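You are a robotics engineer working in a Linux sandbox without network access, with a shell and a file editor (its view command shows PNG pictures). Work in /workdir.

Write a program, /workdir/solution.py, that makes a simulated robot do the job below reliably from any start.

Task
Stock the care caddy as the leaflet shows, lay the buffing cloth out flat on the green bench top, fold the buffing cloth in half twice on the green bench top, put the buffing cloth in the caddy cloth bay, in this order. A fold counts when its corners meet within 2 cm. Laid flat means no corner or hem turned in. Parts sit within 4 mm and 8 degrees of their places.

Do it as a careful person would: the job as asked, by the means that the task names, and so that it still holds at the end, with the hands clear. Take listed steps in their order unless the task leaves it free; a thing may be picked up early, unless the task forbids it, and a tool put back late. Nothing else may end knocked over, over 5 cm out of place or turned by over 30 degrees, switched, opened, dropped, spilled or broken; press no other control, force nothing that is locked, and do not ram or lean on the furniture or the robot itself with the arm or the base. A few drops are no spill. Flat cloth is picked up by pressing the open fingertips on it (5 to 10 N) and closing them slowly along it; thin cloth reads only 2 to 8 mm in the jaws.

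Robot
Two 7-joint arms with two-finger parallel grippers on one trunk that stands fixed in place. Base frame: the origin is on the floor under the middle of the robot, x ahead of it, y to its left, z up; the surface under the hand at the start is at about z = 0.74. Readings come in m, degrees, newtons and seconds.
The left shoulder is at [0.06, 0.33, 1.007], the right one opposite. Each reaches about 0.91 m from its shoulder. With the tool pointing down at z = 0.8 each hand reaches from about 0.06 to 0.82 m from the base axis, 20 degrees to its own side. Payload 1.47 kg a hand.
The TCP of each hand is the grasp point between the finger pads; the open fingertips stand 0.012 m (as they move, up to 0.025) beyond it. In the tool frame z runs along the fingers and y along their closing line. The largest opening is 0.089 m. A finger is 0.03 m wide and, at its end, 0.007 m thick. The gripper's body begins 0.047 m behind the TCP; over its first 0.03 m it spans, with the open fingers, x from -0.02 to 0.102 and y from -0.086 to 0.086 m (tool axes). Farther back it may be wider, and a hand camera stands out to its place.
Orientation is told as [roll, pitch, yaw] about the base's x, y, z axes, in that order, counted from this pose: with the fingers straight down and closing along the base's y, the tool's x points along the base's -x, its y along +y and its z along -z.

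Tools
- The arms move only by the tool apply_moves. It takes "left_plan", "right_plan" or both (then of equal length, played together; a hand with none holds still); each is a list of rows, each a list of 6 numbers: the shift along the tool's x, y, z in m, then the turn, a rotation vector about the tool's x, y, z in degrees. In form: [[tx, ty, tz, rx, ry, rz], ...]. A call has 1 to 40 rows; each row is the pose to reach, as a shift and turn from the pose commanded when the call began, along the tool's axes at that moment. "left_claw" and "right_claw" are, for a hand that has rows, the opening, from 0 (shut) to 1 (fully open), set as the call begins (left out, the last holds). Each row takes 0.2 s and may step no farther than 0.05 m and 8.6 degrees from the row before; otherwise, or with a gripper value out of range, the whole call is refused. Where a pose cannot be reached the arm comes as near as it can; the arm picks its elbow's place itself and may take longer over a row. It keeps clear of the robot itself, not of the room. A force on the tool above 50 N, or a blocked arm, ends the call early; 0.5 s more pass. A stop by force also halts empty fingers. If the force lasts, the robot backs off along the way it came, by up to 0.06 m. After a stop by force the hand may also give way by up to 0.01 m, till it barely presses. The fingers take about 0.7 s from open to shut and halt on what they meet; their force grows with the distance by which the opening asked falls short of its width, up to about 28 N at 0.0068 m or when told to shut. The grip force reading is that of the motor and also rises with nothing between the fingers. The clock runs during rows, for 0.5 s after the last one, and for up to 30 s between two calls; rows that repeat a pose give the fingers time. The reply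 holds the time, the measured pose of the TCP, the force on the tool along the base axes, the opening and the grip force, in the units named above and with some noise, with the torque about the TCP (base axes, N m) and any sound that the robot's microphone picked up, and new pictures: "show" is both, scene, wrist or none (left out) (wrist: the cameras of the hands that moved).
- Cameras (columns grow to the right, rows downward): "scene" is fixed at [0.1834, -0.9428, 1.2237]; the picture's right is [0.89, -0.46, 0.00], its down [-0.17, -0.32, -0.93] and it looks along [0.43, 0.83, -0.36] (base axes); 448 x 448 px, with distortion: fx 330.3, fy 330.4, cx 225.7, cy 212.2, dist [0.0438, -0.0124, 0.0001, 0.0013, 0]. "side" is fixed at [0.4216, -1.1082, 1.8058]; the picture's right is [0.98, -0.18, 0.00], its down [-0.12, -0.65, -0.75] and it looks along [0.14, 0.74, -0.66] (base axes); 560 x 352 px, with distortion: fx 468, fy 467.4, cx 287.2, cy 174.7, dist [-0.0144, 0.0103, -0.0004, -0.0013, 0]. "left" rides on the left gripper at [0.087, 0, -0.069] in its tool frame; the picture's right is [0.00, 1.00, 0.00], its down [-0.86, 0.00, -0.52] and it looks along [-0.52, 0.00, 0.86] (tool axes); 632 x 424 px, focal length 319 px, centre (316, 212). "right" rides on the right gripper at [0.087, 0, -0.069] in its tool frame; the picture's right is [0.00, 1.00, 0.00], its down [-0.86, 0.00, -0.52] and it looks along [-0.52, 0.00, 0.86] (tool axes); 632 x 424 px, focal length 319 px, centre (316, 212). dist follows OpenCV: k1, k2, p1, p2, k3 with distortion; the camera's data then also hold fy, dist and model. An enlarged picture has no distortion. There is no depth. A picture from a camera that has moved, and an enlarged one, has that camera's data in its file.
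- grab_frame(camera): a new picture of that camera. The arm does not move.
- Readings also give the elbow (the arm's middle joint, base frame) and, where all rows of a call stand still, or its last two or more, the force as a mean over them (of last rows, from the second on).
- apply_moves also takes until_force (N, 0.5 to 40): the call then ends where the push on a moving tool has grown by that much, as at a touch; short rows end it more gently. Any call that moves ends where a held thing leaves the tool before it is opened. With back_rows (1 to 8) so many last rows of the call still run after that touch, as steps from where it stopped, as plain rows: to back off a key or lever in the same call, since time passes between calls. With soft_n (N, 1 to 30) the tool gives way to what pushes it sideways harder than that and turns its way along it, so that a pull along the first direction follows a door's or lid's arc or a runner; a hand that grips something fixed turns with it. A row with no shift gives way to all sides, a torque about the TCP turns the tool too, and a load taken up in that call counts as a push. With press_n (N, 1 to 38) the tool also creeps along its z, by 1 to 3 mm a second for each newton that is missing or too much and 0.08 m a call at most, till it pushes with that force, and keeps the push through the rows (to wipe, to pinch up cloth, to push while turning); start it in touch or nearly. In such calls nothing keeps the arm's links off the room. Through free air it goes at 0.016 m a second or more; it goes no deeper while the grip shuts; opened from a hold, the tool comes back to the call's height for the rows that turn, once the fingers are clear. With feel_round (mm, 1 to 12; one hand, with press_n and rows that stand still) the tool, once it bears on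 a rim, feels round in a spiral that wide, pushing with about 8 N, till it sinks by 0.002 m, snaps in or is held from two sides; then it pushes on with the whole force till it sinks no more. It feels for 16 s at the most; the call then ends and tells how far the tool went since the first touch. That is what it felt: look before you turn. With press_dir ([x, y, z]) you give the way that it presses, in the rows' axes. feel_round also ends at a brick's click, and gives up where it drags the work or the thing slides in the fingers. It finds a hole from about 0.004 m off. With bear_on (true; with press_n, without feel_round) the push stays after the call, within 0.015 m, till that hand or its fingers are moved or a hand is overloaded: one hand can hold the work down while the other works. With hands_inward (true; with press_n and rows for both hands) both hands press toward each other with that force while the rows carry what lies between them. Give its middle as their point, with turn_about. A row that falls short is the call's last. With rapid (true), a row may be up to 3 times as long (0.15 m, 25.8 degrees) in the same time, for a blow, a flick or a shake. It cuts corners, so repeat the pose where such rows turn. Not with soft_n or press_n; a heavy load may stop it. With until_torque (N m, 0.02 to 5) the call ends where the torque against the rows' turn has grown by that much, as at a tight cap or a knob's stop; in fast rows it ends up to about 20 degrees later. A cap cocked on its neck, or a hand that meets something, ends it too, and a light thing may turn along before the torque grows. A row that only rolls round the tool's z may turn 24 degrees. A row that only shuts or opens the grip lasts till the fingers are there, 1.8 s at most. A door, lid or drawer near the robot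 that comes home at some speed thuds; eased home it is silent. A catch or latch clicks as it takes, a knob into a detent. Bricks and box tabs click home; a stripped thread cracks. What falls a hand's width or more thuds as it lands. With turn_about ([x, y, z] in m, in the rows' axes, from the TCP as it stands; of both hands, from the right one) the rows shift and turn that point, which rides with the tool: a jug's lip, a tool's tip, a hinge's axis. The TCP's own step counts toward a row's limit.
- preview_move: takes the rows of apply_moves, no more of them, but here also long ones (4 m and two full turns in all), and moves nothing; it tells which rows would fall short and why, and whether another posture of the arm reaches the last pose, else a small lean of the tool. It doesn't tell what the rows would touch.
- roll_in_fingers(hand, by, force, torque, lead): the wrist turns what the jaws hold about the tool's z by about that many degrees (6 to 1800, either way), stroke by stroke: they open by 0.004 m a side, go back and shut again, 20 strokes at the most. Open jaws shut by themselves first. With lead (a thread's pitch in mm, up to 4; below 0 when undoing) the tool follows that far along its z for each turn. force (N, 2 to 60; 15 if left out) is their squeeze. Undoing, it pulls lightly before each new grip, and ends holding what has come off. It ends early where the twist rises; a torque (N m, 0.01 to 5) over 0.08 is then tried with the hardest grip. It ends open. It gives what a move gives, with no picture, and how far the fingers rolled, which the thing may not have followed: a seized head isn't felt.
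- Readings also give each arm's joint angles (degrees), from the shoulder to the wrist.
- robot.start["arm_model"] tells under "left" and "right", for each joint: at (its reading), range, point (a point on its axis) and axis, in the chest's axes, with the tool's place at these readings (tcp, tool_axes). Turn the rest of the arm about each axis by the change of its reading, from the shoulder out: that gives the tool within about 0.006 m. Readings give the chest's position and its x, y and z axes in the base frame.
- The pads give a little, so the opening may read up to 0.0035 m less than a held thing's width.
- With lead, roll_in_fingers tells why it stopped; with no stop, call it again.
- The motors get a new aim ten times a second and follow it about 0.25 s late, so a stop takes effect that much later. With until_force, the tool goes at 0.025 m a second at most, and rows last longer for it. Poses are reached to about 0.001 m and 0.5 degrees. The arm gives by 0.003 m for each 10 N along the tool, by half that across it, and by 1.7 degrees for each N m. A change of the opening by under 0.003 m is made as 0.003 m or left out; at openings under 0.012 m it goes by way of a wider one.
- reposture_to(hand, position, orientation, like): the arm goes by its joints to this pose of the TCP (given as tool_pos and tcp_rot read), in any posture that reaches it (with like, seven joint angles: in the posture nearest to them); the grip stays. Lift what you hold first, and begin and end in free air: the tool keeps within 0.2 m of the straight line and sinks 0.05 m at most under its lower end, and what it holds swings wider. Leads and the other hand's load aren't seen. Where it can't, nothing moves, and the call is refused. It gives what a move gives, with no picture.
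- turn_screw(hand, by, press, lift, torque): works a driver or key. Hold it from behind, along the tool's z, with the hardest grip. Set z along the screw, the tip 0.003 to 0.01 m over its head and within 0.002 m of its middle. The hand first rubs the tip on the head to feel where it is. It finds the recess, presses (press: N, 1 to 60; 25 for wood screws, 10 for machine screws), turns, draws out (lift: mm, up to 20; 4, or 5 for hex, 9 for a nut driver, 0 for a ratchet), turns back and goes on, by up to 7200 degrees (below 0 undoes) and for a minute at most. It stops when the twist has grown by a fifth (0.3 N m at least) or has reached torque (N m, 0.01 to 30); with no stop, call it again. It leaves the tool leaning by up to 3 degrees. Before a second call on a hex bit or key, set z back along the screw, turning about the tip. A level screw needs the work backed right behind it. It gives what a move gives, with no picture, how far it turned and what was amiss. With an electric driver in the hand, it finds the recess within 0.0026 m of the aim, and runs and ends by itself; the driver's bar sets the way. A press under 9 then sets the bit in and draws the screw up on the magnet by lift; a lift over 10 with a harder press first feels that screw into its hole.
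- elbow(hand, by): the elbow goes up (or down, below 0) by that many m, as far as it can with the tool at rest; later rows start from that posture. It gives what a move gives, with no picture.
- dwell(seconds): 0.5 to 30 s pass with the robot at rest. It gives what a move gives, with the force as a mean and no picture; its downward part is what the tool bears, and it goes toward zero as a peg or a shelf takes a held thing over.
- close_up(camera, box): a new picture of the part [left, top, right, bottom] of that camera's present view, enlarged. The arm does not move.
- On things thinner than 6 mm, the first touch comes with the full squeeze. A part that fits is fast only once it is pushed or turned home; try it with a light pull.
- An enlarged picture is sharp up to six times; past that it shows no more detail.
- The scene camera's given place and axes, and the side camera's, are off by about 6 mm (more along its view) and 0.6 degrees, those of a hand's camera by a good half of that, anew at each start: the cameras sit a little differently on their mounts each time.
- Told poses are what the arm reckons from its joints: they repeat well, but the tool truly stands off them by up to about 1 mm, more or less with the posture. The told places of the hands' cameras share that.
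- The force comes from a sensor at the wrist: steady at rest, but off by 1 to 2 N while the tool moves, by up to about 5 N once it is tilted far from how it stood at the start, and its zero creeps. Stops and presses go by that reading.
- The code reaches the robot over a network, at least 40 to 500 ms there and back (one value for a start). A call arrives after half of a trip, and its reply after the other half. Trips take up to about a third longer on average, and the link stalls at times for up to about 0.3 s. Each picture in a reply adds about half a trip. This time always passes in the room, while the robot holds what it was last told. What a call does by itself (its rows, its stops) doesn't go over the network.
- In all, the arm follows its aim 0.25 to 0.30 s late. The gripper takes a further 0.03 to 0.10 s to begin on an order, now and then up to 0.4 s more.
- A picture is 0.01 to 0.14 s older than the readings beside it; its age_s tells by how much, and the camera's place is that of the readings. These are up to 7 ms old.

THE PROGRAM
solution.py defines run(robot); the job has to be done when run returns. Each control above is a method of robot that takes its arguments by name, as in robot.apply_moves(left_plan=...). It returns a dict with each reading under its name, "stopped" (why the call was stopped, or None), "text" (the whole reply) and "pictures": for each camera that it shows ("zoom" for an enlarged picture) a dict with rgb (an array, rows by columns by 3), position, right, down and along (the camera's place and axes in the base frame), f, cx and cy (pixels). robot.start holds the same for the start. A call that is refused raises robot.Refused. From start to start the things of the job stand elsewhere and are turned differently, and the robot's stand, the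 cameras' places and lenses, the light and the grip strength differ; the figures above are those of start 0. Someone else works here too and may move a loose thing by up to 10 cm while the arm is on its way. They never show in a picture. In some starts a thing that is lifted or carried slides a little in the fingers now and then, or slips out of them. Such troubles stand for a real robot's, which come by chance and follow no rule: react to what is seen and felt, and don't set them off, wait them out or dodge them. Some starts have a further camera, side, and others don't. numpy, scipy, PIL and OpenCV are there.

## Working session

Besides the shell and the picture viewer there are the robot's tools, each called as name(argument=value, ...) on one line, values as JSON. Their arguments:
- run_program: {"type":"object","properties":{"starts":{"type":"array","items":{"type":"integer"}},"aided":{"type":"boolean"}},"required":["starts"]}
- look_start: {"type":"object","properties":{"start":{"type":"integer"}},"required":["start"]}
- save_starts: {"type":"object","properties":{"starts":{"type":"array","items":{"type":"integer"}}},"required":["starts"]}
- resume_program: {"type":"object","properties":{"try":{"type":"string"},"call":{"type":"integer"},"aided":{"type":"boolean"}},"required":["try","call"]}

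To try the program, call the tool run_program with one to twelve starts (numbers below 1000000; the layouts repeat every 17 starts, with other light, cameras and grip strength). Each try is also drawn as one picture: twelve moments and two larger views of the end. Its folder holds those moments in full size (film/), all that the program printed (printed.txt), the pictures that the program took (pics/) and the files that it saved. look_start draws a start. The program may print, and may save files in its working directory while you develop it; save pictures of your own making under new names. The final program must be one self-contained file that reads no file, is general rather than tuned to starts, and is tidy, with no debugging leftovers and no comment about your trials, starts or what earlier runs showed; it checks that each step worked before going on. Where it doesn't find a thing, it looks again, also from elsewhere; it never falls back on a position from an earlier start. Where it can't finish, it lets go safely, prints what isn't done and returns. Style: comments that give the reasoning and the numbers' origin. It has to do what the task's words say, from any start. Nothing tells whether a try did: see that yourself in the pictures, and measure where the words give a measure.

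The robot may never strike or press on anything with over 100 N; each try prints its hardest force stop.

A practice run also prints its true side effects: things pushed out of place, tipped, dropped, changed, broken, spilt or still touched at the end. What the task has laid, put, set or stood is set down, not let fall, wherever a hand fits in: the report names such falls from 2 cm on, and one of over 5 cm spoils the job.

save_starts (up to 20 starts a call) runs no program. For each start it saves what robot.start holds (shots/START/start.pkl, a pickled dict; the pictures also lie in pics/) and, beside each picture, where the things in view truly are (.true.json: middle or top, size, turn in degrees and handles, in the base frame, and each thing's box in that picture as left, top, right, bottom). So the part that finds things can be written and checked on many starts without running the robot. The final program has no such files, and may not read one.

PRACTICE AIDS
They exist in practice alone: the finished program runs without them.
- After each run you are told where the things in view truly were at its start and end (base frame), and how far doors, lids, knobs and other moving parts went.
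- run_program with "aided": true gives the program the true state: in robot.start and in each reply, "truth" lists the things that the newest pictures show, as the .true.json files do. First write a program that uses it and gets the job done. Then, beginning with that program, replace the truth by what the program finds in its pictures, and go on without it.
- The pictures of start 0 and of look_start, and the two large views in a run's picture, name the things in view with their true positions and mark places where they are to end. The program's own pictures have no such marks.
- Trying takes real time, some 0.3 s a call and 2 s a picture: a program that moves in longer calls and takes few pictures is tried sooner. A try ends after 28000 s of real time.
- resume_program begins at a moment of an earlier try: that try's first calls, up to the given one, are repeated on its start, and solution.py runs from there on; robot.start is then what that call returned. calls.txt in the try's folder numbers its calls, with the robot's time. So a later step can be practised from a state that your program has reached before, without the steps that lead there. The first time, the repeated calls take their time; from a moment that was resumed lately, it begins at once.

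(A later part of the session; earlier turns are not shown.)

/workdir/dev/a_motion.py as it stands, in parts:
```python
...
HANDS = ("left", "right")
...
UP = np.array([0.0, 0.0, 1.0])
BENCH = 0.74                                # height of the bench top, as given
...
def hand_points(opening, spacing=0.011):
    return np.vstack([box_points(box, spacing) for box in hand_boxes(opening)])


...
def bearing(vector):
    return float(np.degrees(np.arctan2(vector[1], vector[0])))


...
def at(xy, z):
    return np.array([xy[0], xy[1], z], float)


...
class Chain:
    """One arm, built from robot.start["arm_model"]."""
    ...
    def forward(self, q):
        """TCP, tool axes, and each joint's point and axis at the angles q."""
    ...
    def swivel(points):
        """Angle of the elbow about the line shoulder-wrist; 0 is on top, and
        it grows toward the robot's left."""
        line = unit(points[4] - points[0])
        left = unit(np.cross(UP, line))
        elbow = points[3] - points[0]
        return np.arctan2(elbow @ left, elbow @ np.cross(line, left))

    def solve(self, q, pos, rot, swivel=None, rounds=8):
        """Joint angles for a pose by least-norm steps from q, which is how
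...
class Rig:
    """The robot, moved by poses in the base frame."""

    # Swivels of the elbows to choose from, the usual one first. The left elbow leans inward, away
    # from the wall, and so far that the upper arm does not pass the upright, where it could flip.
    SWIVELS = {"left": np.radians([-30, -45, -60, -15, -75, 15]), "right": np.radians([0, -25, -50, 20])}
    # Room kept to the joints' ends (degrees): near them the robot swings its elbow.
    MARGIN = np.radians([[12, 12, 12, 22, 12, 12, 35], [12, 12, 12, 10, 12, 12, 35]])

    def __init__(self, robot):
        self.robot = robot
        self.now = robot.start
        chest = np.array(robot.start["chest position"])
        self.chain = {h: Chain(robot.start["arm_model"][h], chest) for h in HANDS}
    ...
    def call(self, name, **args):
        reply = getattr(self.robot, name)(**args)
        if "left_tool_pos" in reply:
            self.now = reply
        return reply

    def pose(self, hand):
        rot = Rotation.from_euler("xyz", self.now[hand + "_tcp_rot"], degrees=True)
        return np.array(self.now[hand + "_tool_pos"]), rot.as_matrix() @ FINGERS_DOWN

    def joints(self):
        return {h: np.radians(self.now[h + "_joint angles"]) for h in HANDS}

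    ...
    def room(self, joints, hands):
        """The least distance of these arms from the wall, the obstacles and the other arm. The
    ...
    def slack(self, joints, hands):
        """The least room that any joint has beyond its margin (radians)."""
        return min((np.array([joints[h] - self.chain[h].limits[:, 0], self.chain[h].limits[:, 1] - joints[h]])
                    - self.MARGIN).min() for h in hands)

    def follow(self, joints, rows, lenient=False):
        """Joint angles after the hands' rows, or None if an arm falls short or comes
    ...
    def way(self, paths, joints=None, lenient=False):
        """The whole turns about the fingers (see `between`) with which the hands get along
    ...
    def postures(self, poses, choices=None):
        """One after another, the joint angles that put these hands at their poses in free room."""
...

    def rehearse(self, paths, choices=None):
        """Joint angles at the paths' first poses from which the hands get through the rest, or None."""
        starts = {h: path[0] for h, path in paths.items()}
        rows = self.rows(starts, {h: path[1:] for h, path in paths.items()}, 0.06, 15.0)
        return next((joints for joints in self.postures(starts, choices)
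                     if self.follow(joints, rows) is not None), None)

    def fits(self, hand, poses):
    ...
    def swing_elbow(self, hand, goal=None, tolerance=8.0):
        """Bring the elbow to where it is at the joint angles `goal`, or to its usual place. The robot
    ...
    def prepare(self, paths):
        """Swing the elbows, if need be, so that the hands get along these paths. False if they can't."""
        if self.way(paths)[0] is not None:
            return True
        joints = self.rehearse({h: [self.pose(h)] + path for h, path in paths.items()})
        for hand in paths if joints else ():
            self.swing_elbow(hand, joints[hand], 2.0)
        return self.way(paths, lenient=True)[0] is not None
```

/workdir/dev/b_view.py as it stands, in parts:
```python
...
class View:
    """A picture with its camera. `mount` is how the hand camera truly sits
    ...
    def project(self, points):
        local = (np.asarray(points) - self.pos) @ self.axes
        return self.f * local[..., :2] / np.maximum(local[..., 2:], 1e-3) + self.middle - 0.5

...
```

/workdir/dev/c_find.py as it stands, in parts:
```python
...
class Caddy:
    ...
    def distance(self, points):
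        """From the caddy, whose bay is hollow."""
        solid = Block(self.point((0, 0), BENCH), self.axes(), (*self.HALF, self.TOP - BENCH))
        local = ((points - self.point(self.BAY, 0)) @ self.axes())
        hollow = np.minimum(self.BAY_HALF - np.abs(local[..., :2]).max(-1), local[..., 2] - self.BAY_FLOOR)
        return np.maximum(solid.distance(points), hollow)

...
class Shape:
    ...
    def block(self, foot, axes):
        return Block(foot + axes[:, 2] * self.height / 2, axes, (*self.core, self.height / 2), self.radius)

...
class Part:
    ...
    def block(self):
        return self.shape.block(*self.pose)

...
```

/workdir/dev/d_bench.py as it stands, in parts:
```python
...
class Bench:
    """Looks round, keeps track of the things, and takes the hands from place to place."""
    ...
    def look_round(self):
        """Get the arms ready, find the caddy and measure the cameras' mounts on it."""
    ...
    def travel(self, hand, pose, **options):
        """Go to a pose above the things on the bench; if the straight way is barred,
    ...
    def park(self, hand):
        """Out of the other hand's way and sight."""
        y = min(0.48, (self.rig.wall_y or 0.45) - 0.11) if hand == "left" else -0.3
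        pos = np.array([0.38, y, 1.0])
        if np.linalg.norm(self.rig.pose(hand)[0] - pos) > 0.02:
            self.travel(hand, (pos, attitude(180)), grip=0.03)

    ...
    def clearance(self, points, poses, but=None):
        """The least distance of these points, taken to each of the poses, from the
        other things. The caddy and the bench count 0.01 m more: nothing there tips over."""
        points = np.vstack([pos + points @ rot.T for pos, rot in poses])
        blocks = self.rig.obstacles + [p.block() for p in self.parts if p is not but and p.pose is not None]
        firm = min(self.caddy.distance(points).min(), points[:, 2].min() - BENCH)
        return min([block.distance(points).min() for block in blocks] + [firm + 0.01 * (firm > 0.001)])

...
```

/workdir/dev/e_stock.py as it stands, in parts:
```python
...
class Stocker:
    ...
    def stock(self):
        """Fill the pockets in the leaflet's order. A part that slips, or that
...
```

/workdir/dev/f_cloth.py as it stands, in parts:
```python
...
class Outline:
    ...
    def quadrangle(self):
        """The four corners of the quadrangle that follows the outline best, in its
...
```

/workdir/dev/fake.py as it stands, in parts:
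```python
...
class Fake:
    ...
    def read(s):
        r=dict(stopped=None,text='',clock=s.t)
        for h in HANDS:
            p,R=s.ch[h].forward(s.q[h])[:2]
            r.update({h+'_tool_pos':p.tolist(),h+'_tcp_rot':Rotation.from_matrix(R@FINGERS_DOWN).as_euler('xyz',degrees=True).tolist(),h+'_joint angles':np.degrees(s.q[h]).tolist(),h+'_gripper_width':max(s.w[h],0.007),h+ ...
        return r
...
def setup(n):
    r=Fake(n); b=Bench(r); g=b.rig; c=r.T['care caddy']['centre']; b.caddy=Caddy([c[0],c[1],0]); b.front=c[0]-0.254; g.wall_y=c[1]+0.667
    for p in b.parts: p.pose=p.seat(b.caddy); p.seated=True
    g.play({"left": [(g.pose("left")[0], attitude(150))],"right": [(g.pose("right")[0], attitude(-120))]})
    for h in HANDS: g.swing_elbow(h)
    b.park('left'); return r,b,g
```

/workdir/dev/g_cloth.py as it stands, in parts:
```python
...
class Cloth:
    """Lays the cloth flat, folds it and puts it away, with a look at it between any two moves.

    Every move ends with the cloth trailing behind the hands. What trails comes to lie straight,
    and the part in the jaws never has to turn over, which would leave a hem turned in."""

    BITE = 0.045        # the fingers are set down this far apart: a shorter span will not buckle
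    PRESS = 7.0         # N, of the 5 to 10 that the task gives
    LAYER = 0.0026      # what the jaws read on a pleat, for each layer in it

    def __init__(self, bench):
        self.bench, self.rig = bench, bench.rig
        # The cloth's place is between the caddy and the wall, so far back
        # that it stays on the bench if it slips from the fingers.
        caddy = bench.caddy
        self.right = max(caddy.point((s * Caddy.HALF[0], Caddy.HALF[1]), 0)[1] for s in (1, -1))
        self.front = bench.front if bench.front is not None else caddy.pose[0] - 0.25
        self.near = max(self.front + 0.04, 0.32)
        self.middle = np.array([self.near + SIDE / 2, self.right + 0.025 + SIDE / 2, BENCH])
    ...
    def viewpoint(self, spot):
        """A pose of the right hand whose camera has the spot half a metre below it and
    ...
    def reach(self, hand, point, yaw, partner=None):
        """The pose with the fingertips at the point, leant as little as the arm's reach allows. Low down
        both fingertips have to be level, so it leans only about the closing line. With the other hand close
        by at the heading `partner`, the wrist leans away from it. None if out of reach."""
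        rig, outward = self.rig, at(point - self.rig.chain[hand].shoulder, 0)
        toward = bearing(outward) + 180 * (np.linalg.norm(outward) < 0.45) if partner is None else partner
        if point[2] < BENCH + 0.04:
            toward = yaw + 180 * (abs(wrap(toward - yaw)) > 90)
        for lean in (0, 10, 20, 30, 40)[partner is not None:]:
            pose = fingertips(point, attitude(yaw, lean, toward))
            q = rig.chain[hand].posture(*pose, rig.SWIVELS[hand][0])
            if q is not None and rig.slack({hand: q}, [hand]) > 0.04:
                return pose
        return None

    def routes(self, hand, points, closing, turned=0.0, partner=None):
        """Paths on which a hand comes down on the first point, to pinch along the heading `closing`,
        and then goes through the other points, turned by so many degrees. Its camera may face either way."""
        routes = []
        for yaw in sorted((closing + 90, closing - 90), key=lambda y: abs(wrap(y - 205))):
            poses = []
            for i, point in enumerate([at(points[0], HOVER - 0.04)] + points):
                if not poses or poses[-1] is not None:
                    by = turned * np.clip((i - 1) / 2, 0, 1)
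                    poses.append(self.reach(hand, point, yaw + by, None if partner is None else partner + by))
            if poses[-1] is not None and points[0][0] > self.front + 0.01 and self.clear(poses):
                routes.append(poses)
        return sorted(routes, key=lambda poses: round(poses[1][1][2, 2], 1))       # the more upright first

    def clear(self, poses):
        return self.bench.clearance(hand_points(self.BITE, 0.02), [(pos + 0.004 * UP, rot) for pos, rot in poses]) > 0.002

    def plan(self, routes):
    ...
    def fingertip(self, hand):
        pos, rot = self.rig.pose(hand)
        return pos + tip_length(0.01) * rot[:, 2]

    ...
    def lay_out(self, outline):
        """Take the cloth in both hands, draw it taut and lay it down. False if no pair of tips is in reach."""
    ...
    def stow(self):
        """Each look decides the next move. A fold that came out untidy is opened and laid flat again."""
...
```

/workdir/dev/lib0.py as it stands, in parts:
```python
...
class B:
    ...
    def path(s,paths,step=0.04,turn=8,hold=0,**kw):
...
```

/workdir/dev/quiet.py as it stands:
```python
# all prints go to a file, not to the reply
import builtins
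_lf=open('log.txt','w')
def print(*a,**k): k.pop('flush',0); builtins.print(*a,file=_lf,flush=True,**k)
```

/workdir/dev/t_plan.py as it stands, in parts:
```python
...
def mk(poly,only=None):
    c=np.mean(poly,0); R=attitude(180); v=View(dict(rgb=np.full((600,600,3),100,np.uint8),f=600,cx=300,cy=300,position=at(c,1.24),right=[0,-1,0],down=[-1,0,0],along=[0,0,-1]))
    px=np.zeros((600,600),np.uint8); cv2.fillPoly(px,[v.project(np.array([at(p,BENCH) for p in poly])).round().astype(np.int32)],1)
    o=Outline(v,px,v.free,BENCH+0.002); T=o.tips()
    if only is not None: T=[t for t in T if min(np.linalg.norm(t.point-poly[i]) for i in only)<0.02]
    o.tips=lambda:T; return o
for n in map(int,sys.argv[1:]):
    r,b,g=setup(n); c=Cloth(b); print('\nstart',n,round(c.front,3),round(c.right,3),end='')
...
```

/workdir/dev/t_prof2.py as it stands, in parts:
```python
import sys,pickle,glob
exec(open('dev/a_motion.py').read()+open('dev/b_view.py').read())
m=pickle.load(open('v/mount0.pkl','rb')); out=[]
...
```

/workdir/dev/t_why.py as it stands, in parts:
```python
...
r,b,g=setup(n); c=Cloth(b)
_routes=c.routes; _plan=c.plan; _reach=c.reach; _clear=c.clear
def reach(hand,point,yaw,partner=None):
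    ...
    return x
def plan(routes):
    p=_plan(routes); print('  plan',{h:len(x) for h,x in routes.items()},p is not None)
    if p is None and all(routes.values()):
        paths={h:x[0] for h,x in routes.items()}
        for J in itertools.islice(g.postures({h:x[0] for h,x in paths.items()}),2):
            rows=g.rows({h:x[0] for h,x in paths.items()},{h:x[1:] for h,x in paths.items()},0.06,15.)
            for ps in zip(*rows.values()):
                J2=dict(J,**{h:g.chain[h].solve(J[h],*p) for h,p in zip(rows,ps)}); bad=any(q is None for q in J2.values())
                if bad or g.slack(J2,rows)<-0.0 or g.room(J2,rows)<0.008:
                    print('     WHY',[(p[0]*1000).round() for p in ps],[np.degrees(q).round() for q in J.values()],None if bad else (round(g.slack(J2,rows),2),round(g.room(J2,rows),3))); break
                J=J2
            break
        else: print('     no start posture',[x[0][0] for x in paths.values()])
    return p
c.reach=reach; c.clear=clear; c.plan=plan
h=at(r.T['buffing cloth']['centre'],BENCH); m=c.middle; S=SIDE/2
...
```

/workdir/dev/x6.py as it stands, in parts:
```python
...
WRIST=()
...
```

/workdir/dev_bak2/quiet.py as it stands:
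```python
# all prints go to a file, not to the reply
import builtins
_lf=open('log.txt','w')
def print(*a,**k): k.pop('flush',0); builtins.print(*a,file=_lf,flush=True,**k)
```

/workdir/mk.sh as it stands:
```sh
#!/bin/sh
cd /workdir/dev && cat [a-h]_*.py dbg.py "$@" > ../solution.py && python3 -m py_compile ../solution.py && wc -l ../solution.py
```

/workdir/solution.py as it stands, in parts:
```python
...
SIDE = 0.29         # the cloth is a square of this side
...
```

```bash
cd /workdir; cat > dev/t_why2.py <<'E'
src=open('/workdir/dev/t_plan.py').read().split('for n in map')[0]
exec(src)
n=int(sys.argv[1])
r,b,g=setup(n); c=Cloth(b)
m=c.middle; S=SIDE/2
C=[m+(-S,S,0),m+(-S,-S,0),m+(S,-S,0),m+(S,S,0)]
_prep=g.prepare
def prep(paths):
    x=_prep(paths)
    if len(paths)==2:
        J=g.joints(); print('prep',x,round(g.room(J,paths),4))
        rows=g.rows({h:g.pose(h) for h in paths},paths,0.05,12.)
        for ps in zip(*rows.values()):
            J=dict(J,**{h:g.chain[h].solve(J[h],*p) for h,p in zip(rows,ps)})
            print('   ',[(p[0]*1000).round() for p in ps],[round(np.degrees(Chain.swivel(g.chain[h].forward(J[h])[2]))) for h in J],round(g.slack(J,rows),2),round(g.room(J,rows),4))
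    return x
g.prepare=prep
b.travel('right',c.viewpoint(c.spot))
print(c.lay_out(mk(C,(2,3))))
E
python3 dev/t_why2.py 4; grep -h "stretched\|laid" runs/02[1-3]_start*/log.txt | cut -c1-200 | head -30
```

```text
  [0. 0.]   r:yaw180 ln0 sw4 l:yaw180 ln0 sw-37prep True 0.0354
    [array([574., 246., 807.]), array([574.,  26., 807.])] [-35, 3] 1.01 0.0406
    [array([551., 243., 846.]), array([551.,  28., 846.])] [-32, 3] 0.93 0.0395
    [array([528., 240., 885.]), array([528.,  31., 885.])] [-29, 3] 0.87 0.04
    [array([494., 240., 915.]), array([493.,  31., 914.])] [-25, 2] 0.81 0.0425
    [array([460., 240., 945.]), array([459.,  31., 944.])] [-26, 1] 0.77 0.0417
    [array([426., 239., 975.]), array([424.,  30., 974.])] [-32, 1] 0.67 0.0368
    [array([ 392.,  239., 1005.]), array([ 389.,   30., 1004.])] [-38, 0] 0.58 0.0308
    [array([ 358.,  238., 1035.]), array([ 355.,   30., 1034.])] [-43, 0] 0.51 0.0257
    [array([ 324.,  238., 1065.]), array([ 320.,   30., 1064.])] [-47, 0] 0.42 0.0213
 span0.22prep True 0.0317
    [array([ 324.,  249., 1065.]), array([ 320.,   30., 1064.])] [-48, 0] 0.42 0.0285
    [array([ 352.,  249., 1031.]), array([ 349.,   30., 1029.])] [-44, 0] 0.5 0.0317
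    [array([380., 249., 997.]), array([377.,  30., 995.])] [-40, 0] 0.59 0.0354
    [array([408., 249., 962.]), array([406.,  30., 961.])] [-35, 0] 0.66 0.0398
    [array([437., 250., 928.]), array([434.,  30., 927.])] [-29, 1] 0.68 0.045
    [array([465., 250., 893.]), array([463.,  30., 892.])] [-22, 2] 0.7 0.0507
    [array([493., 250., 859.]), array([492.,  30., 858.])] [-18, 2] 0.73 0.0541
    [array([521., 250., 824.]), array([520.,  30., 824.])] [-22, 3] 0.8 0.0486
    [array([549., 250., 790.]), array([549.,  30., 790.])] [-26, 3] 0.88 0.045
    [array([574., 250., 780.]), array([574.,  30., 780.])] [-28, 4] 0.99 0.0437
    [array([599., 250., 770.]), array([599.,  30., 770.])] [-29, 4] 1.01 0.0327
True
#60 t=128 stretched l[642, 273, 1033] yaw180 ln0 sw-43 F[0.1, -2.1, 0.2] w3.6 r[642, 14, 1032] yaw90 ln10 sw1 F[-0.3, 2.0, 0.0] w2.4
#61 t=132 laid r[332, 15, 749] yaw90 ln10 sw-1 F[0.5, 1.4, 2.4] w2.4 l[332, 268, 746] yaw180 ln0 sw-31 F[1.4, -1.5, 4.9] w3.6
#76 t=169 laid r[470, 126, 743] yaw138 ln10 sw-1 F[-1.0, 1.1, 5.3] w0.0 l[329, 270, 744] yaw228 ln0 sw-50 F[0.2, -0.7, 6.3] w2.4
#96 t=212 stretched l[291, 225, 1038] yaw182 ln20 sw-49 F[0.2, -2.3, -0.5] w2.8 r[290, 16, 1037] yaw90 ln20 sw1 F[-0.3, 2.2, 0.0] w2.4
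#97 t=216 laid r[599, 14, 748] yaw90 ln10 sw4 F[0.2, 1.2, 1.3] w2.4 l[596, 220, 744] yaw180 ln0 sw-35 F[0.0, -1.3, 1.3] w2.8
#116 t=252 laid r[362, 12, 742] yaw134 ln0 sw0 F[-1.0, -0.9, 6.1] w2.8 l[364, 245, 742] yaw224 ln0 sw-36 F[-0.3, -0.7, 6.2] w0.0
#134 t=285 laid r[358, 13, 742] yaw134 ln0 sw0 F[-0.3, 0.4, 4.8] w2.4 l[362, 248, 742] yaw224 ln0 sw-34 F[0.2, 0.3, 6.0] w0.0
#152 t=317 laid r[356, 13, 742] yaw132 ln0 sw0 F[0.2, -0.6, 5.6] w2.4 l[364, 247, 742] yaw223 ln1 sw-31 F[0.6, 0.9, 6.3] w0.0
#57 t=113 stretched l[373, 390, 1034] yaw180 ln0 sw-41 F[-0.1, 0.0, -1.0] w2.7 r[375, 116, 1034] yaw90 ln20 sw-0 F[-0.4, -0.3, 0.2] w0.0
#58 t=115 laid r[375, 108, 789] yaw90 ln20 sw-1 F[-0.1, -0.1, 0.1] w0.0 l[373, 390, 785] yaw180 ln0 sw-23 F[-0.5, 0.0, -0.4] w2.7
#74 t=145 laid l[219, 167, 727] yaw126 ln20 sw-27 F[-0.6, -0.1, -0.1] w0.0
#93 t=188 laid l[204, 213, 732] yaw108 ln30 sw-37 F[-0.4, 0.1, -0.2] w0.0
#114 t=225 laid l[219, 200, 727] yaw126 ln20 sw-34 F[-0.4, -0.1, -0.4] w0.0
#133 t=265 laid l[218, 171, 727] yaw126 ln20 sw-27 F[-0.3, -0.4, 0.0] w0.0
#155 t=312 laid l[218, 204, 728] yaw126 ln20 sw-24 F[-0.3, -0.4, -0.3] w0.0
#87 t=180 stretched l[290, 470, 1036] yaw270 ln10 sw54 F[0.6, -1.7, -0.4] w4.0 r[290, 217, 1033] yaw270 ln10 sw0 F[0.1, 2.0, 0.1] w6.4
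#88 t=184 laid r[599, 216, 752] yaw270 ln20 sw-4 F[-0.6, 0.8, 3.9] w6.4 l[597, 466, 747] yaw270 ln10 sw33 F[0.6, -1.2, 0.2] w4.0
#115 t=248 laid r[616, 212, 789] yaw175 ln26 sw-2 F[-0.4, -0.7, -0.1] w0.0 l[638, 453, 785] yaw178 ln0 sw-21 F[0.2, 0.0, 0.0] w7.9
#135 t=287 laid l[435, 489, 745] yaw180 ln0 sw17 F[-0.2, -1.6, 6.2] w3.3
#153 t=334 laid r[344, 285, 743] yaw157 ln0 sw-0 F[-0.6, 0.0, 6.0] w0.0 l[431, 499, 743] yaw157 ln0 sw16 F[0.5, -0.3, 4.7] w4.4
#173 t=364 laid r[348, 273, 748] yaw210 ln11 sw-4 F[-1.3, 1.0, 6.9] w4.4 l[505, 374, 743] yaw210 ln10 sw-21 F[-0.2, 0.2, 6.3] w0.0
#196 t=420 stretched l[289, 504, 1034] yaw180 ln0 sw-31 F[0.4, -1.9, -0.3] w2.4 r[289, 217, 1030] yaw180 ln0 sw-4 F[-0.1, 2.3, -0.4] w4.0
#197 t=424 laid r[598, 216, 750] yaw180 ln20 sw6 F[-0.8, 1.1, -0.3] w4.0 l[599, 499, 746] yaw180 ln0 sw27 F[0.1, -1.2, 0.3] w2.9
#74 t=126 stretched l[323, 249, 1035] yaw180 ln10 sw-55 F[-0.3, -1.1, 0.1] w4.0 r[323, 17, 1035] yaw270 ln10 sw3 F[-0.2, 0.7, -0.1] w4.3
#75 t=130 laid r[634, 15, 749] yaw270 ln10 sw-2 F[0.0, 0.1, 2.1] w4.3 l[632, 241, 744] yaw180 ln0 sw-41 F[-0.1, -0.3, 0.4] w4.0
#95 t=167 laid r[670, 11, 790] yaw178 ln20 sw-1 F[0.0, -0.4, 0.0] w0.4 l[678, 215, 786] yaw180 ln0 sw-25 F[-0.1, 0.2, 0.5] w2.4
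#110 t=207 stretched l[323, 201, 1040] yaw270 ln30 sw-41 F[-0.3, -1.9, 0.3] w2.9 r[323, 16, 1035] yaw90 ln10 sw-1 F[-0.1, 1.8, 0.0] w3.2
#111 t=211 laid r[633, 17, 748] yaw90 ln10 sw5 F[0.0, 1.5, 0.1] w3.2 l[633, 199, 749] yaw270 ln10 sw-39 F[-0.8, -1.8, 2.6] w2.9
#129 t=244 laid r[453, -9, 742] yaw143 ln0 sw2 F[0.2, -0.3, 4.5] w0.0 l[619, 190, 745] yaw143 ln0 sw-33 F[0.2, 0.8, 6.1] w4.0
#150 t=279 laid r[671, 13, 790] yaw179 ln20 sw2 F[0.0, -0.5, -0.3] w0.4 l[678, 186, 785] yaw180 ln0 sw-42 F[-0.4, 0.3, 0.2] w2.4
```

```bash
cd /workdir; python3 - <<'E'
s=open('dev/t_plan.py').read()
s=s.replace("for n in map(int","""_prep=Rig.prepare
def prep(g,paths):
    x=_prep(g,paths)
    if len(paths)==2 and not x:
        J=g.joints(); print('prep',x,round(g.room(J,paths),4),[np.degrees(q).round() for q in J.values()])
        rows=g.rows({h:g.pose(h) for h in paths},paths,0.05,12.)
        for ps in zip(*rows.values()):
            J=dict(J,**{h:g.chain[h].solve(J[h],*p) for h,p in zip(rows,ps)})
            if any(q is None for q in J.values()): print('unreach',ps); break
            print('   ',[(p[0]*1000).round() for p in ps],[round(np.degrees(Chain.swivel(g.chain[h].forward(J[h])[2]))) for h in J],round(g.slack(J,rows),2),round(g.room(J,rows),4),np.degrees(J['left']).round())
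    return x
Rig.prepare=prep
for n in map(int""")
open('dev/t_plan.py','w').write(s)
E
python3 dev/t_plan.py 4 | head -30
```

```text
start 4 0.278 -0.036
  heap view [-0.01 -0.  ] -> False cpu1.9 sim3 rep0
  trail view [-0.01 -0.  ]   l:yaw180 ln0 sw-46 -> None cpu0.5 sim28 rep3
  near view [-0.01 -0.  ]  [0. 0.]   r:yaw180 ln0 sw0 l:yaw180 ln0 sw-46 span0.23 -> True cpu1.1 sim33 rep2
  far view [-0.01 -0.  ]  [0. 0.]   r:yaw180 ln0 sw-0 l:yaw180 ln0 sw-31 span0.22prep False 0.0357 [array([ 139.,   44., -142.,  127.,   20.,   99.,  -11.]), array([ 46.,  -7.,   7., 109.,   1.,  78.,  53.])]
    [array([ 324.,  249., 1065.]), array([ 320.,   30., 1064.])] [-43, 1] 0.38 0.0325 [ 139.   44. -141.  126.   21.   99.  -11.]
    [array([ 352.,  249., 1031.]), array([ 349.,   30., 1029.])] [-39, 0] 0.45 0.036 [ 137.   41. -137.  129.   22.   91.  -10.]
    [array([380., 249., 997.]), array([377.,  30., 995.])] [-35, 0] 0.5 0.04 [ 135.   36. -132.  131.   23.   83.   -9.]
    [array([408., 249., 962.]), array([406.,  30., 961.])] [-29, 0] 0.56 0.045 [ 131.   30. -125.  132.   23.   74.   -8.]
    [array([437., 250., 928.]), array([434.,  30., 927.])] [-22, -1] 0.67 0.0507 [ 125.   22. -117.  132.   21.   65.   -5.]
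    [array([465., 250., 893.]), array([463.,  30., 892.])] [-12, -1] 0.68 0.0585 [ 114.   11. -104.  132.   12.   55.    2.]
    [array([493., 250., 859.]), array([492.,  30., 858.])] [12, 0] 0.67 -0.0209 [ 125.  -12. -113.  129.  -16.   49.   22.]
    [array([521., 250., 824.]), array([520.,  30., 824.])] [20, 0] 0.52 -0.0507 [ 133.  -24. -122.  125.  -28.   47.   30.]
    [array([549., 250., 790.]), array([549.,  30., 790.])] [24, 0] 0.39 -0.061 [ 141.  -32. -129.  121.  -36.   44.   34.]
    [array([574., 250., 780.]), array([574.,  30., 780.])] [26, 0] 0.33 -0.0622 [ 144.  -36. -132.  115.  -38.   46.   34.]
    [array([599., 250., 770.]), array([599.,  30., 770.])] [28, 0] 0.27 -0.0609 [ 148.  -41. -135.  108.  -39.   47.   34.]
 FAILED the arms have no clear way with the cloth cpu1.2 sim24 rep1
  left view [-0.01 -0.  ] -> False cpu4.7 sim3 rep0
  right view [-0.01 -0.  ] -> False cpu2.6 sim1 rep0
  fold1 view [-0.01 -0.  ]   r:yaw270 ln0 sw-2 l:yaw270 ln0 sw-31 -> None cpu0.3 sim20 rep0
  fold2 view [-0.01 -0.  ]   l:yaw180 ln0 sw-27 -> None cpu0.4 sim30 rep1
  bay view [-0.01 -0.  ]   r:yaw180 ln0 sw-1 -> None cpu0.3 sim36 rep2
```

```bash
cd /workdir; cat > dev/ed.py <<'E'
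def sub(f,a,b,n=1):
    f='/workdir/dev/'+f; s=open(f).read(); assert s.count(a)==1 or (n==0 and s.count(a)),(f,s.count(a),a); open(f,'w').write(s.replace(a,b))
E
python3 - <<'E'
exec(open('/workdir/dev/ed.py').read())
sub('a_motion.py','''        """The least room that any joint has beyond its margin (radians)."""
        return min((np.array([joints[h] - self.chain[h].limits[:, 0], self.chain[h].limits[:, 1] - joints[h]])
                    - self.MARGIN).min() for h in hands)
''','''        """The least room that any joint has beyond its margin (radians). An upper arm that
        comes upright with the elbow bent sideways can flip over, so that counts as an end too."""
        least = np.inf
        for q, limits in ((joints[h], self.chain[h].limits) for h in hands):
            upright = max(abs(q[1]) - np.radians(15), 0.6 - abs(np.sin(q[2])))
            least = min(least, upright, (np.array([q - limits[:, 0], limits[:, 1] - q]) - self.MARGIN).min())
        return least
''')
sub('a_motion.py','''    def rehearse(self, paths, choices=None):
        """Joint angles at the paths' first poses from which the hands get through the rest, or None."""
        starts = {h: path[0] for h, path in paths.items()}
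        rows = self.rows(starts, {h: path[1:] for h, path in paths.items()}, 0.06, 15.0)
        return next((joints for joints in self.postures(starts, choices)
                     if self.follow(joints, rows) is not None), None)
''','''    def rehearsals(self, paths, choices=None):
        """One after another, the joint angles at the paths' first poses from which the hands get through the rest."""
        starts = {h: path[0] for h, path in paths.items()}
        rows = self.rows(starts, {h: path[1:] for h, path in paths.items()}, 0.06, 15.0)
        return (joints for joints in self.postures(starts, choices) if self.follow(joints, rows) is not None)

    def rehearse(self, paths, choices=None):
        return next(self.rehearsals(paths, choices), None)
''')
sub('a_motion.py','''        joints = self.rehearse({h: [self.pose(h)] + path for h, path in paths.items()})
        for hand in paths if joints else ():
            self.swing_elbow(hand, joints[hand], 2.0)
        return self.way(paths, lenient=True)[0] is not None
''','''        for joints in itertools.islice(self.rehearsals({h: [self.pose(h)] + p for h, p in paths.items()}), 3):
            for hand in paths:
                self.swing_elbow(hand, joints[hand], 2.0)
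            if self.way(paths)[0] is not None:
                return True
        return self.way(paths, lenient=True)[0] is not None
''')
sub('g_cloth.py','''            if q is not None and rig.slack({hand: q}, [hand]) > 0.04:
                return pose
''','''            if q is not None and rig.slack({hand: q}, [hand]) > 0.04 and self.clear(pose):
                return pose
''')
sub('g_cloth.py','''leant as little as the arm's reach allows.''','''leant as little as its reach and the room allow.''')
sub('g_cloth.py',''' > self.front + 0.01 and self.clear(poses):''',''' > self.front + 0.01:''')
sub('g_cloth.py','''    def clear(self, poses):
        return self.bench.clearance(hand_points(self.BITE, 0.02), [(pos + 0.004 * UP, rot) for pos, rot in poses]) > 0.002
''','''    def clear(self, pose):
        return self.bench.clearance(self.HAND, [(pose[0] + 0.004 * UP, pose[1])]) > 0.002
''')
sub('g_cloth.py','''for each layer in it
''','''for each layer in it
    HAND = hand_points(BITE, 0.02)
''')
E
python3 dev/t_plan.py 4 15 12 | cut -c1-220; for s in 0 1 2 3 4 5 6 7 8 9 10 11 12 13 14 15 16; do echo $s; done >/dev/null
```

```text
start 4 0.278 -0.036
  heap view [-0.01 -0.  ] -> False cpu2.0 sim3 rep0
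  trail view [-0.01 -0.  ]   l:yaw180 ln0 sw-46 -> None cpu0.5 sim28 rep3
  near view [-0.01 -0.  ]  [0. 0.]   r:yaw180 ln0 sw0 l:yaw180 ln0 sw-46 span0.23 -> True cpu1.1 sim33 rep2
  far view [-0.01 -0.  ]  [0. 0.]   r:yaw180 ln0 sw-0 l:yaw180 ln0 sw-46 span0.22 -> True cpu1.0 sim34 rep2
  left view [-0.01 -0.  ] -> False cpu4.9 sim7 rep0
  right view [-0.01 -0.  ] -> False cpu2.7 sim1 rep0
  fold1 view [-0.01 -0.  ]   r:yaw270 ln0 sw-2 l:yaw270 ln0 sw-42 -> None cpu0.4 sim22 rep1
  fold2 view [-0.01 -0.  ]   l:yaw180 ln0 sw-33 -> None cpu0.5 sim32 rep2
  bay view [-0.01 -0.  ]   r:yaw180 ln0 sw-1 -> None cpu0.3 sim32 rep0
start 15 0.228 0.014
  heap view [-0.01 -0.  ] -> False cpu1.7 sim3 rep0
  trail view [-0.01 -0.  ]   l:yaw180 ln0 sw-36 -> None cpu0.3 sim24 rep1
  near view [-0.01 -0.  ]  [0. 0.]   r:yaw180 ln0 sw0 l:yaw180 ln0 sw-45 span0.23 -> True cpu1.1 sim31 rep1
  far view [-0.01 -0.  ] -> False cpu3.0 sim6 rep0
  left view [-0.01 -0.  ] -> False cpu5.2 sim1 rep0
  right view [-0.01 -0.  ] -> False cpu3.2 sim1 rep0
  fold1 view [-0.01 -0.  ]   r:yaw270 ln0 sw-0 l:yaw270 ln0 sw-42 -> None cpu0.4 sim22 rep1
  fold2 view [-0.01 -0.  ]   l:yaw180 ln0 sw-33 -> None cpu0.5 sim32 rep2
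  bay view [-0.01 -0.  ]   r:yaw180 ln0 sw0 -> None cpu0.4 sim41 rep4
start 12 0.278 0.164
  heap view [-0.01 -0.16] -> False cpu5.3 sim2 rep0
  trail view [-0.01 -0.16]   l:yaw180 ln0 sw-46 -> None cpu1.2 sim24 rep1
  near view [-0.01 -0.08]  [0.    0.045]   r:yaw135 ln0 sw-3 l:yaw180 ln0 sw-29 span0.24 -> True cpu2.7 sim29 rep0
  far view [-0.01 -0.08] -> False cpu6.9 sim7 rep0
  left view [-0.01 -0.08]  [0. 0.]   r:yaw270 ln40 sw-21 l:yaw90 ln0 sw18 span0.23 -> True cpu6.3 sim40 rep4
  right view [-0.01 -0.08] -> False cpu7.2 sim13 rep2
  fold1 view [-0.01 -0.08]   r:yaw270 ln0 sw0 l:yaw270 ln0 sw-37 -> None cpu0.8 sim24 rep2
  fold2 view [-0.01 -0.08]   l:yaw180 ln0 sw-46 -> None cpu0.8 sim30 rep1
  bay view [-0.01 -0.08]   l:yaw180 ln0 sw-33 -> None cpu1.6 sim40 rep4
```

```bash
cd /workdir; python3 dev/t_why.py 15 far | head -8;  python3 dev/t_why.py 12 far | head -12; python3 - <<'E'
exec(open('/workdir/dev/fake.py').read())
for n in range(17):
    r,b,g=setup(n); c=Cloth(b)
    far=[c.middle+(SIDE/2,s*SIDE/2,0) for s in (1,0,-1)]
    print(n,'front %.3f right %.3f wall %.3f'%(c.front,c.right,g.wall_y),'room y %.3f'%(g.wall_y-c.right),b.leaflet,[round(min(k.distance(p) for k in g.obstacles),3) for p in far], np.array(r.T['buffing cloth']['centre'][:2]))
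E
```

```text
[0.472 0.24  0.74 ] [0.467 0.186 0.74 ] 0.515 [0.654 0.028 0.105]
     no reach left [0.32  0.289 1.039] 0 None
[0.554 0.369 0.74 ] [0.467 0.336 0.74 ] 0.665 [0.72  0.064 0.314]
  plan {'left': 2, 'right': 2} False
     WHY [array([486., 440., 920.]), array([484., 228., 921.])] [array([ 53.,  22., -71., 121.,  26.,  55., -32.]), array([50., 50., -0., 58.,  0., 61., 50.])] (np.float64(-0.1), np.float64(0.047))
     no reach right [0.585 0.217 0.86 ] 45 None
  plan {'left': 2, 'right': 1} False
     WHY [array([487., 443., 920.]), array([476., 224., 922.])] [array([ 53.,  22., -71., 120.,  26.,  55., -32.]), array([50., 47.,  0., 64., -0., 59.,  6.])] (np.float64(-0.1), np.float64(0.041))
     no reach right [0.585 0.217 0.86 ] 45 None
  plan {'left': 2, 'right': 1} False
     WHY [array([479., 448., 920.]), array([477., 224., 922.])] [array([ 55.,  22., -74., 122.,  26.,  54., -78.]), array([50., 48.,  0., 63., -0., 59.,  6.])] (np.float64(-0.06), np.float64(0.039))
     no reach right [0.513 0.217 0.86 ] 90 None
  plan {'left': 2, 'right': 1} False
     WHY [array([488., 448., 920.]), array([474., 220., 920.])] [array([ 52.,  22., -71., 120.,  26.,  55., -33.]), array([ 50.,  64.,   0.,  33.,  -0.,  84., -40.])] (np.float64(-0.09), np.float64(0.032))
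0 front 0.278 right -0.036 wall 0.465 room y 0.501 [ 0.762 -0.12   0.247] [np.float64(0.216), np.float64(0.105), np.float64(0.114)] [0.529 0.203]
1 front 0.378 right -0.036 wall 0.465 room y 0.501 [ 0.827 -0.004  0.382] [np.float64(0.094), np.float64(0.052), np.float64(0.107)] [0.573 0.195]
2 front 0.328 right -0.036 wall 0.465 room y 0.501 [ 0.795 -0.02  -0.157] [np.float64(0.187), np.float64(0.153), np.float64(0.13)] [0.515 0.221]
3 front 0.278 right -0.036 wall 0.465 room y 0.501 [ 0.753 -0.076 -0.284] [np.float64(0.249), np.float64(0.19), np.float64(0.149)] [0.555 0.188]
4 front 0.278 right -0.036 wall 0.465 room y 0.501 [ 0.756 -0.088  0.374] [np.float64(0.182), np.float64(0.066), np.float64(0.101)] [0.571 0.201]
5 front 0.278 right 0.014 wall 0.515 room y 0.501 [ 0.737  0.028 -0.015] [np.float64(0.153), np.float64(0.123), np.float64(0.12)] [0.484 0.199]
6 front 0.378 right -0.036 wall 0.465 room y 0.501 [ 0.853 -0.024  0.187] [np.float64(0.138), np.float64(0.106), np.float64(0.133)] [0.646 0.211]
7 front 0.278 right 0.064 wall 0.565 room y 0.501 [ 0.745 -0.06  -0.007] [np.float64(0.262), np.float64(0.153), np.float64(0.129)] [0.458 0.246]
8 front 0.328 right 0.014 wall 0.515 room y 0.501 [ 0.713 -0.112 -0.037] [np.float64(0.237), np.float64(0.1), np.float64(0.054)] [0.532 0.272]
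9 front 0.278 right -0.036 wall 0.465 room y 0.501 [ 0.692 -0.088  0.105] [np.float64(0.166), np.float64(0.054), np.float64(0.067)] [0.554 0.154]
10 front 0.428 right -0.036 wall 0.465 room y 0.501 [ 0.885 -0.14   0.232] [np.float64(0.226), np.float64(0.098), np.float64(0.087)] [0.668 0.249]
11 front 0.378 right 0.064 wall 0.565 room y 0.501 [0.837 0.076 0.247] [np.float64(0.121), np.float64(0.079), np.float64(0.115)] [0.629 0.312]
12 front 0.278 right 0.164 wall 0.665 room y 0.501 [0.72  0.064 0.314] [np.float64(0.217), np.float64(0.078), np.float64(0.06)] [0.554 0.369]
13 front 0.378 right 0.064 wall 0.565 room y 0.501 [ 0.821 -0.016  0.045] [np.float64(0.208), np.float64(0.104), np.float64(0.102)] [0.603 0.281]
14 front 0.428 right -0.036 wall 0.465 room y 0.501 [ 0.86  -0.016 -0.12 ] [np.float64(0.148), np.float64(0.113), np.float64(0.095)] [0.665 0.206]
15 front 0.228 right 0.014 wall 0.515 room y 0.501 [0.654 0.028 0.105] [np.float64(0.093), np.float64(0.021), np.float64(0.036)] [0.472 0.24 ]
16 front 0.428 right -0.036 wall 0.465 room y 0.501 [ 0.901 -0.008  0.06 ] [np.float64(0.145), np.float64(0.127), np.float64(0.136)] [0.684 0.25 ]Traceback (most recent call last):
  File "/workdir/dev/t_why.py", line 35, in <module>
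    print(c.lay_out(o))
          ~~~~~~~~~^^^
  File "<string>", line 2023, in lay_out
  File "<string>", line 1882, in routes
  File "/workdir/dev/t_why.py", line 7, in reach
    p=_reach(hand,point,yaw,partner)
  File "<string>", line 1869, in reach
  File "/workdir/dev/t_why.py", line 12, in clear
    if not x: print('     not clear',[round(b.clearance(hand_points(c.BITE,0.02),[(p+0.004*UP,R)]),3) for p,R in poses])
                                                                                                          ^^^
ValueError: too many values to unpack (expected 2)
```

```bash
cd /workdir; python3 - <<'E'
exec(open('/workdir/dev/ed.py').read())
sub('a_motion.py','[-30, -45, -60, -15, -75, 15]','[-30, -45, -60, -15, -75, 20, 40]')
s=open('dev/t_why.py').read()
a=s.index('def clear('); b=s.index('def plan(')
s=s[:a]+s[b:]; s=s.replace(' c.clear=clear;','').replace('; _clear=c.clear','')
open('dev/t_why.py','w').write(s)
E
python3 dev/t_why.py 15 far | head -8;  python3 dev/t_why.py 12 far | head -12
cat > dev/c1.py <<'E'
VAR={}
def _snap(s,tag):
    g=s.rig; cam='side' if 'side' in g.robot.start['pictures'] or getattr(g,'hasside',False) else 'scene'
    if not hasattr(g,'sv'): g.sv=View(g.robot.start['pictures'].get(cam) or g.call('grab_frame',camera=cam)['pictures'][cam])
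    hs=list(s.holding) or None
    c=np.mean([s.fingertip(h) for h in hs],0) if hs else s.spot.copy(); c=(c+at(s.middle,(c[2]+BENCH)/2))/2
    u=g.sv.project(c); r=g.sv.f*0.22/np.linalg.norm(c-g.sv.pos); H,W=g.sv.rgb.shape[:2]
    u=np.clip(u,[1.5*r,r],[W-1.5*r,H-r])
    p=g.call('close_up',camera=cam,box=[int(u[0]-1.5*r),int(u[1]-r),int(u[0]+1.5*r),int(u[1]+r)])['pictures']['zoom']
    pickle.dump(dict(pic=p,truth=dict(g.truth)),open(f'x{g.n:03d}_{tag}.pkl','wb'))
def _cd(s,tag,hands,*a):
    r=s.rig.now; f=lambda v:np.round(np.array(v)*1e3).astype(int).tolist()
    if tag=='sides':
        o=a[0]; q,stray=o.quadrangle(); t=s.rig.truth.get('buffing cloth'); s.open=1 if s.folds else o.area/SIDE**2
        print(f"#{s.rig.n} t={r['clock']:.0f} LOOK folds={s.folds} open={o.area/SIDE**2:.2f} whole={o.whole} sides",f(np.linalg.norm(q-np.roll(q,1,0),axis=1)),'stray',f(stray),'mid',f(o.centre[:2]),*(['truth',f(t['own_corners']),t['lies_open'],t['top_z']] if t else []))
        return
    if tag not in ('carried','open'): print(f"#{s.rig.n} t={r['clock']:.0f} {tag}",*[f"{h[0]}{f(s.fingertip(h))} yaw{bearing(-s.rig.pose(h)[1][:,0])%360:.0f} ln{np.degrees(np.arccos(-s.rig.pose(h)[1][2,2])):.0f} sw{np.degrees(Chain.swivel(s.rig.chain[h].forward(s.rig.joints()[h])[2])):.0f} F{r[h+'_wrist_force']} w{r[h+'_gripper_width']*1e3:.1f}" for h in hands],*[f(x) for x in a])
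    if tag in SNAP: _snap(s,tag)
    if tag in WRIST and s.open>0.4:
        for h in hands:
            p=s.rig.call('close_up',camera=h,box=[226,170,406,350])['pictures']['zoom']; pickle.dump(dict(pic=p),open(f'w{s.rig.n:03d}_{tag}_{h[0]}.pkl','wb'))
SNAP=(); WRIST=()
Cloth.debug=_cd; Cloth.variant=lambda s,k,d:VAR.get(k,d)
VAR['rounds']=16
def run(robot):
    b=Bench(robot); g=b.rig
    try:
        b.look_round(); print('cad',b.caddy.pose*[1e3,1e3,57.3],round(b.caddy.misfit,2),[p.key for p in b.parts if p.pose is None],b.front,g.wall_y)
        Stocker(b).stock()
    except Exception: print(traceback.format_exc()[-900:])
    try:
        print('CLOTH',g.n)
        Cloth(b).stow(); print('DONE')
    except Exception: print(traceback.format_exc()[-900:])
    for h in HANDS: b.park(h)
    print('rt',round(time.time()-g.t0),g.now['clock'],[p.key for p in b.parts if not p.seated])
E
./mk.sh quiet.py r1.py c1.py
```

```text
[0.472 0.24  0.74 ] [0.467 0.186 0.74 ] 0.515 [0.654 0.028 0.105]
     no reach left [0.32  0.289 1.039] 0 None
     no reach right [0.597 0.073 0.86 ] 0 None
  plan {'left': 1, 'right': 1} False
     WHY [array([597., 298., 765.]), array([593.,  73., 767.])] [array([ 53.,  38., -57., 109.,  39.,  55., -22.]), array([39., 45., -2., 76., -2., 55., 39.])] (np.float64(0.5), np.float64(0.006))
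     no reach left [0.32  0.296 1.039] 0 None
     no reach right [0.585 0.067 0.86 ] 45 None
  plan {'left': 1, 'right': 1} False
[0.554 0.369 0.74 ] [0.467 0.336 0.74 ] 0.665 [0.72  0.064 0.314]
  plan {'left': 2, 'right': 2} True
  [0. 0.]   r:yaw180 ln20 sw6 l:yaw180 ln0 sw41 span0.22True
2308 ../solution.py
```

```bash
cd /workdir; python3 - <<'E'
exec(open('/workdir/dev/ed.py').read())
sub('g_cloth.py','''        return self.bench.clearance(self.HAND, [(pose[0] + 0.004 * UP, pose[1])]) > 0.002
''','''        points = pose[0] + self.HAND @ pose[1].T
        return (self.bench.clearance(self.HAND, [(pose[0] + 0.004 * UP, pose[1])]) > 0.002
                and all(block.distance(points).min() > 0.015 for block in self.rig.obstacles))
''')
E
python3 dev/t_why.py 15 far | tail -3; ./mk.sh quiet.py r1.py c1.py
```

```text
     no reach right [0.597 0.073 0.86 ] 0 None
  plan {'left': 1, 'right': 1} True
  [0. 0.]   r:yaw180 ln20 sw7 l:yaw180 ln0 sw-39 span0.22True
2310 ../solution.py
```

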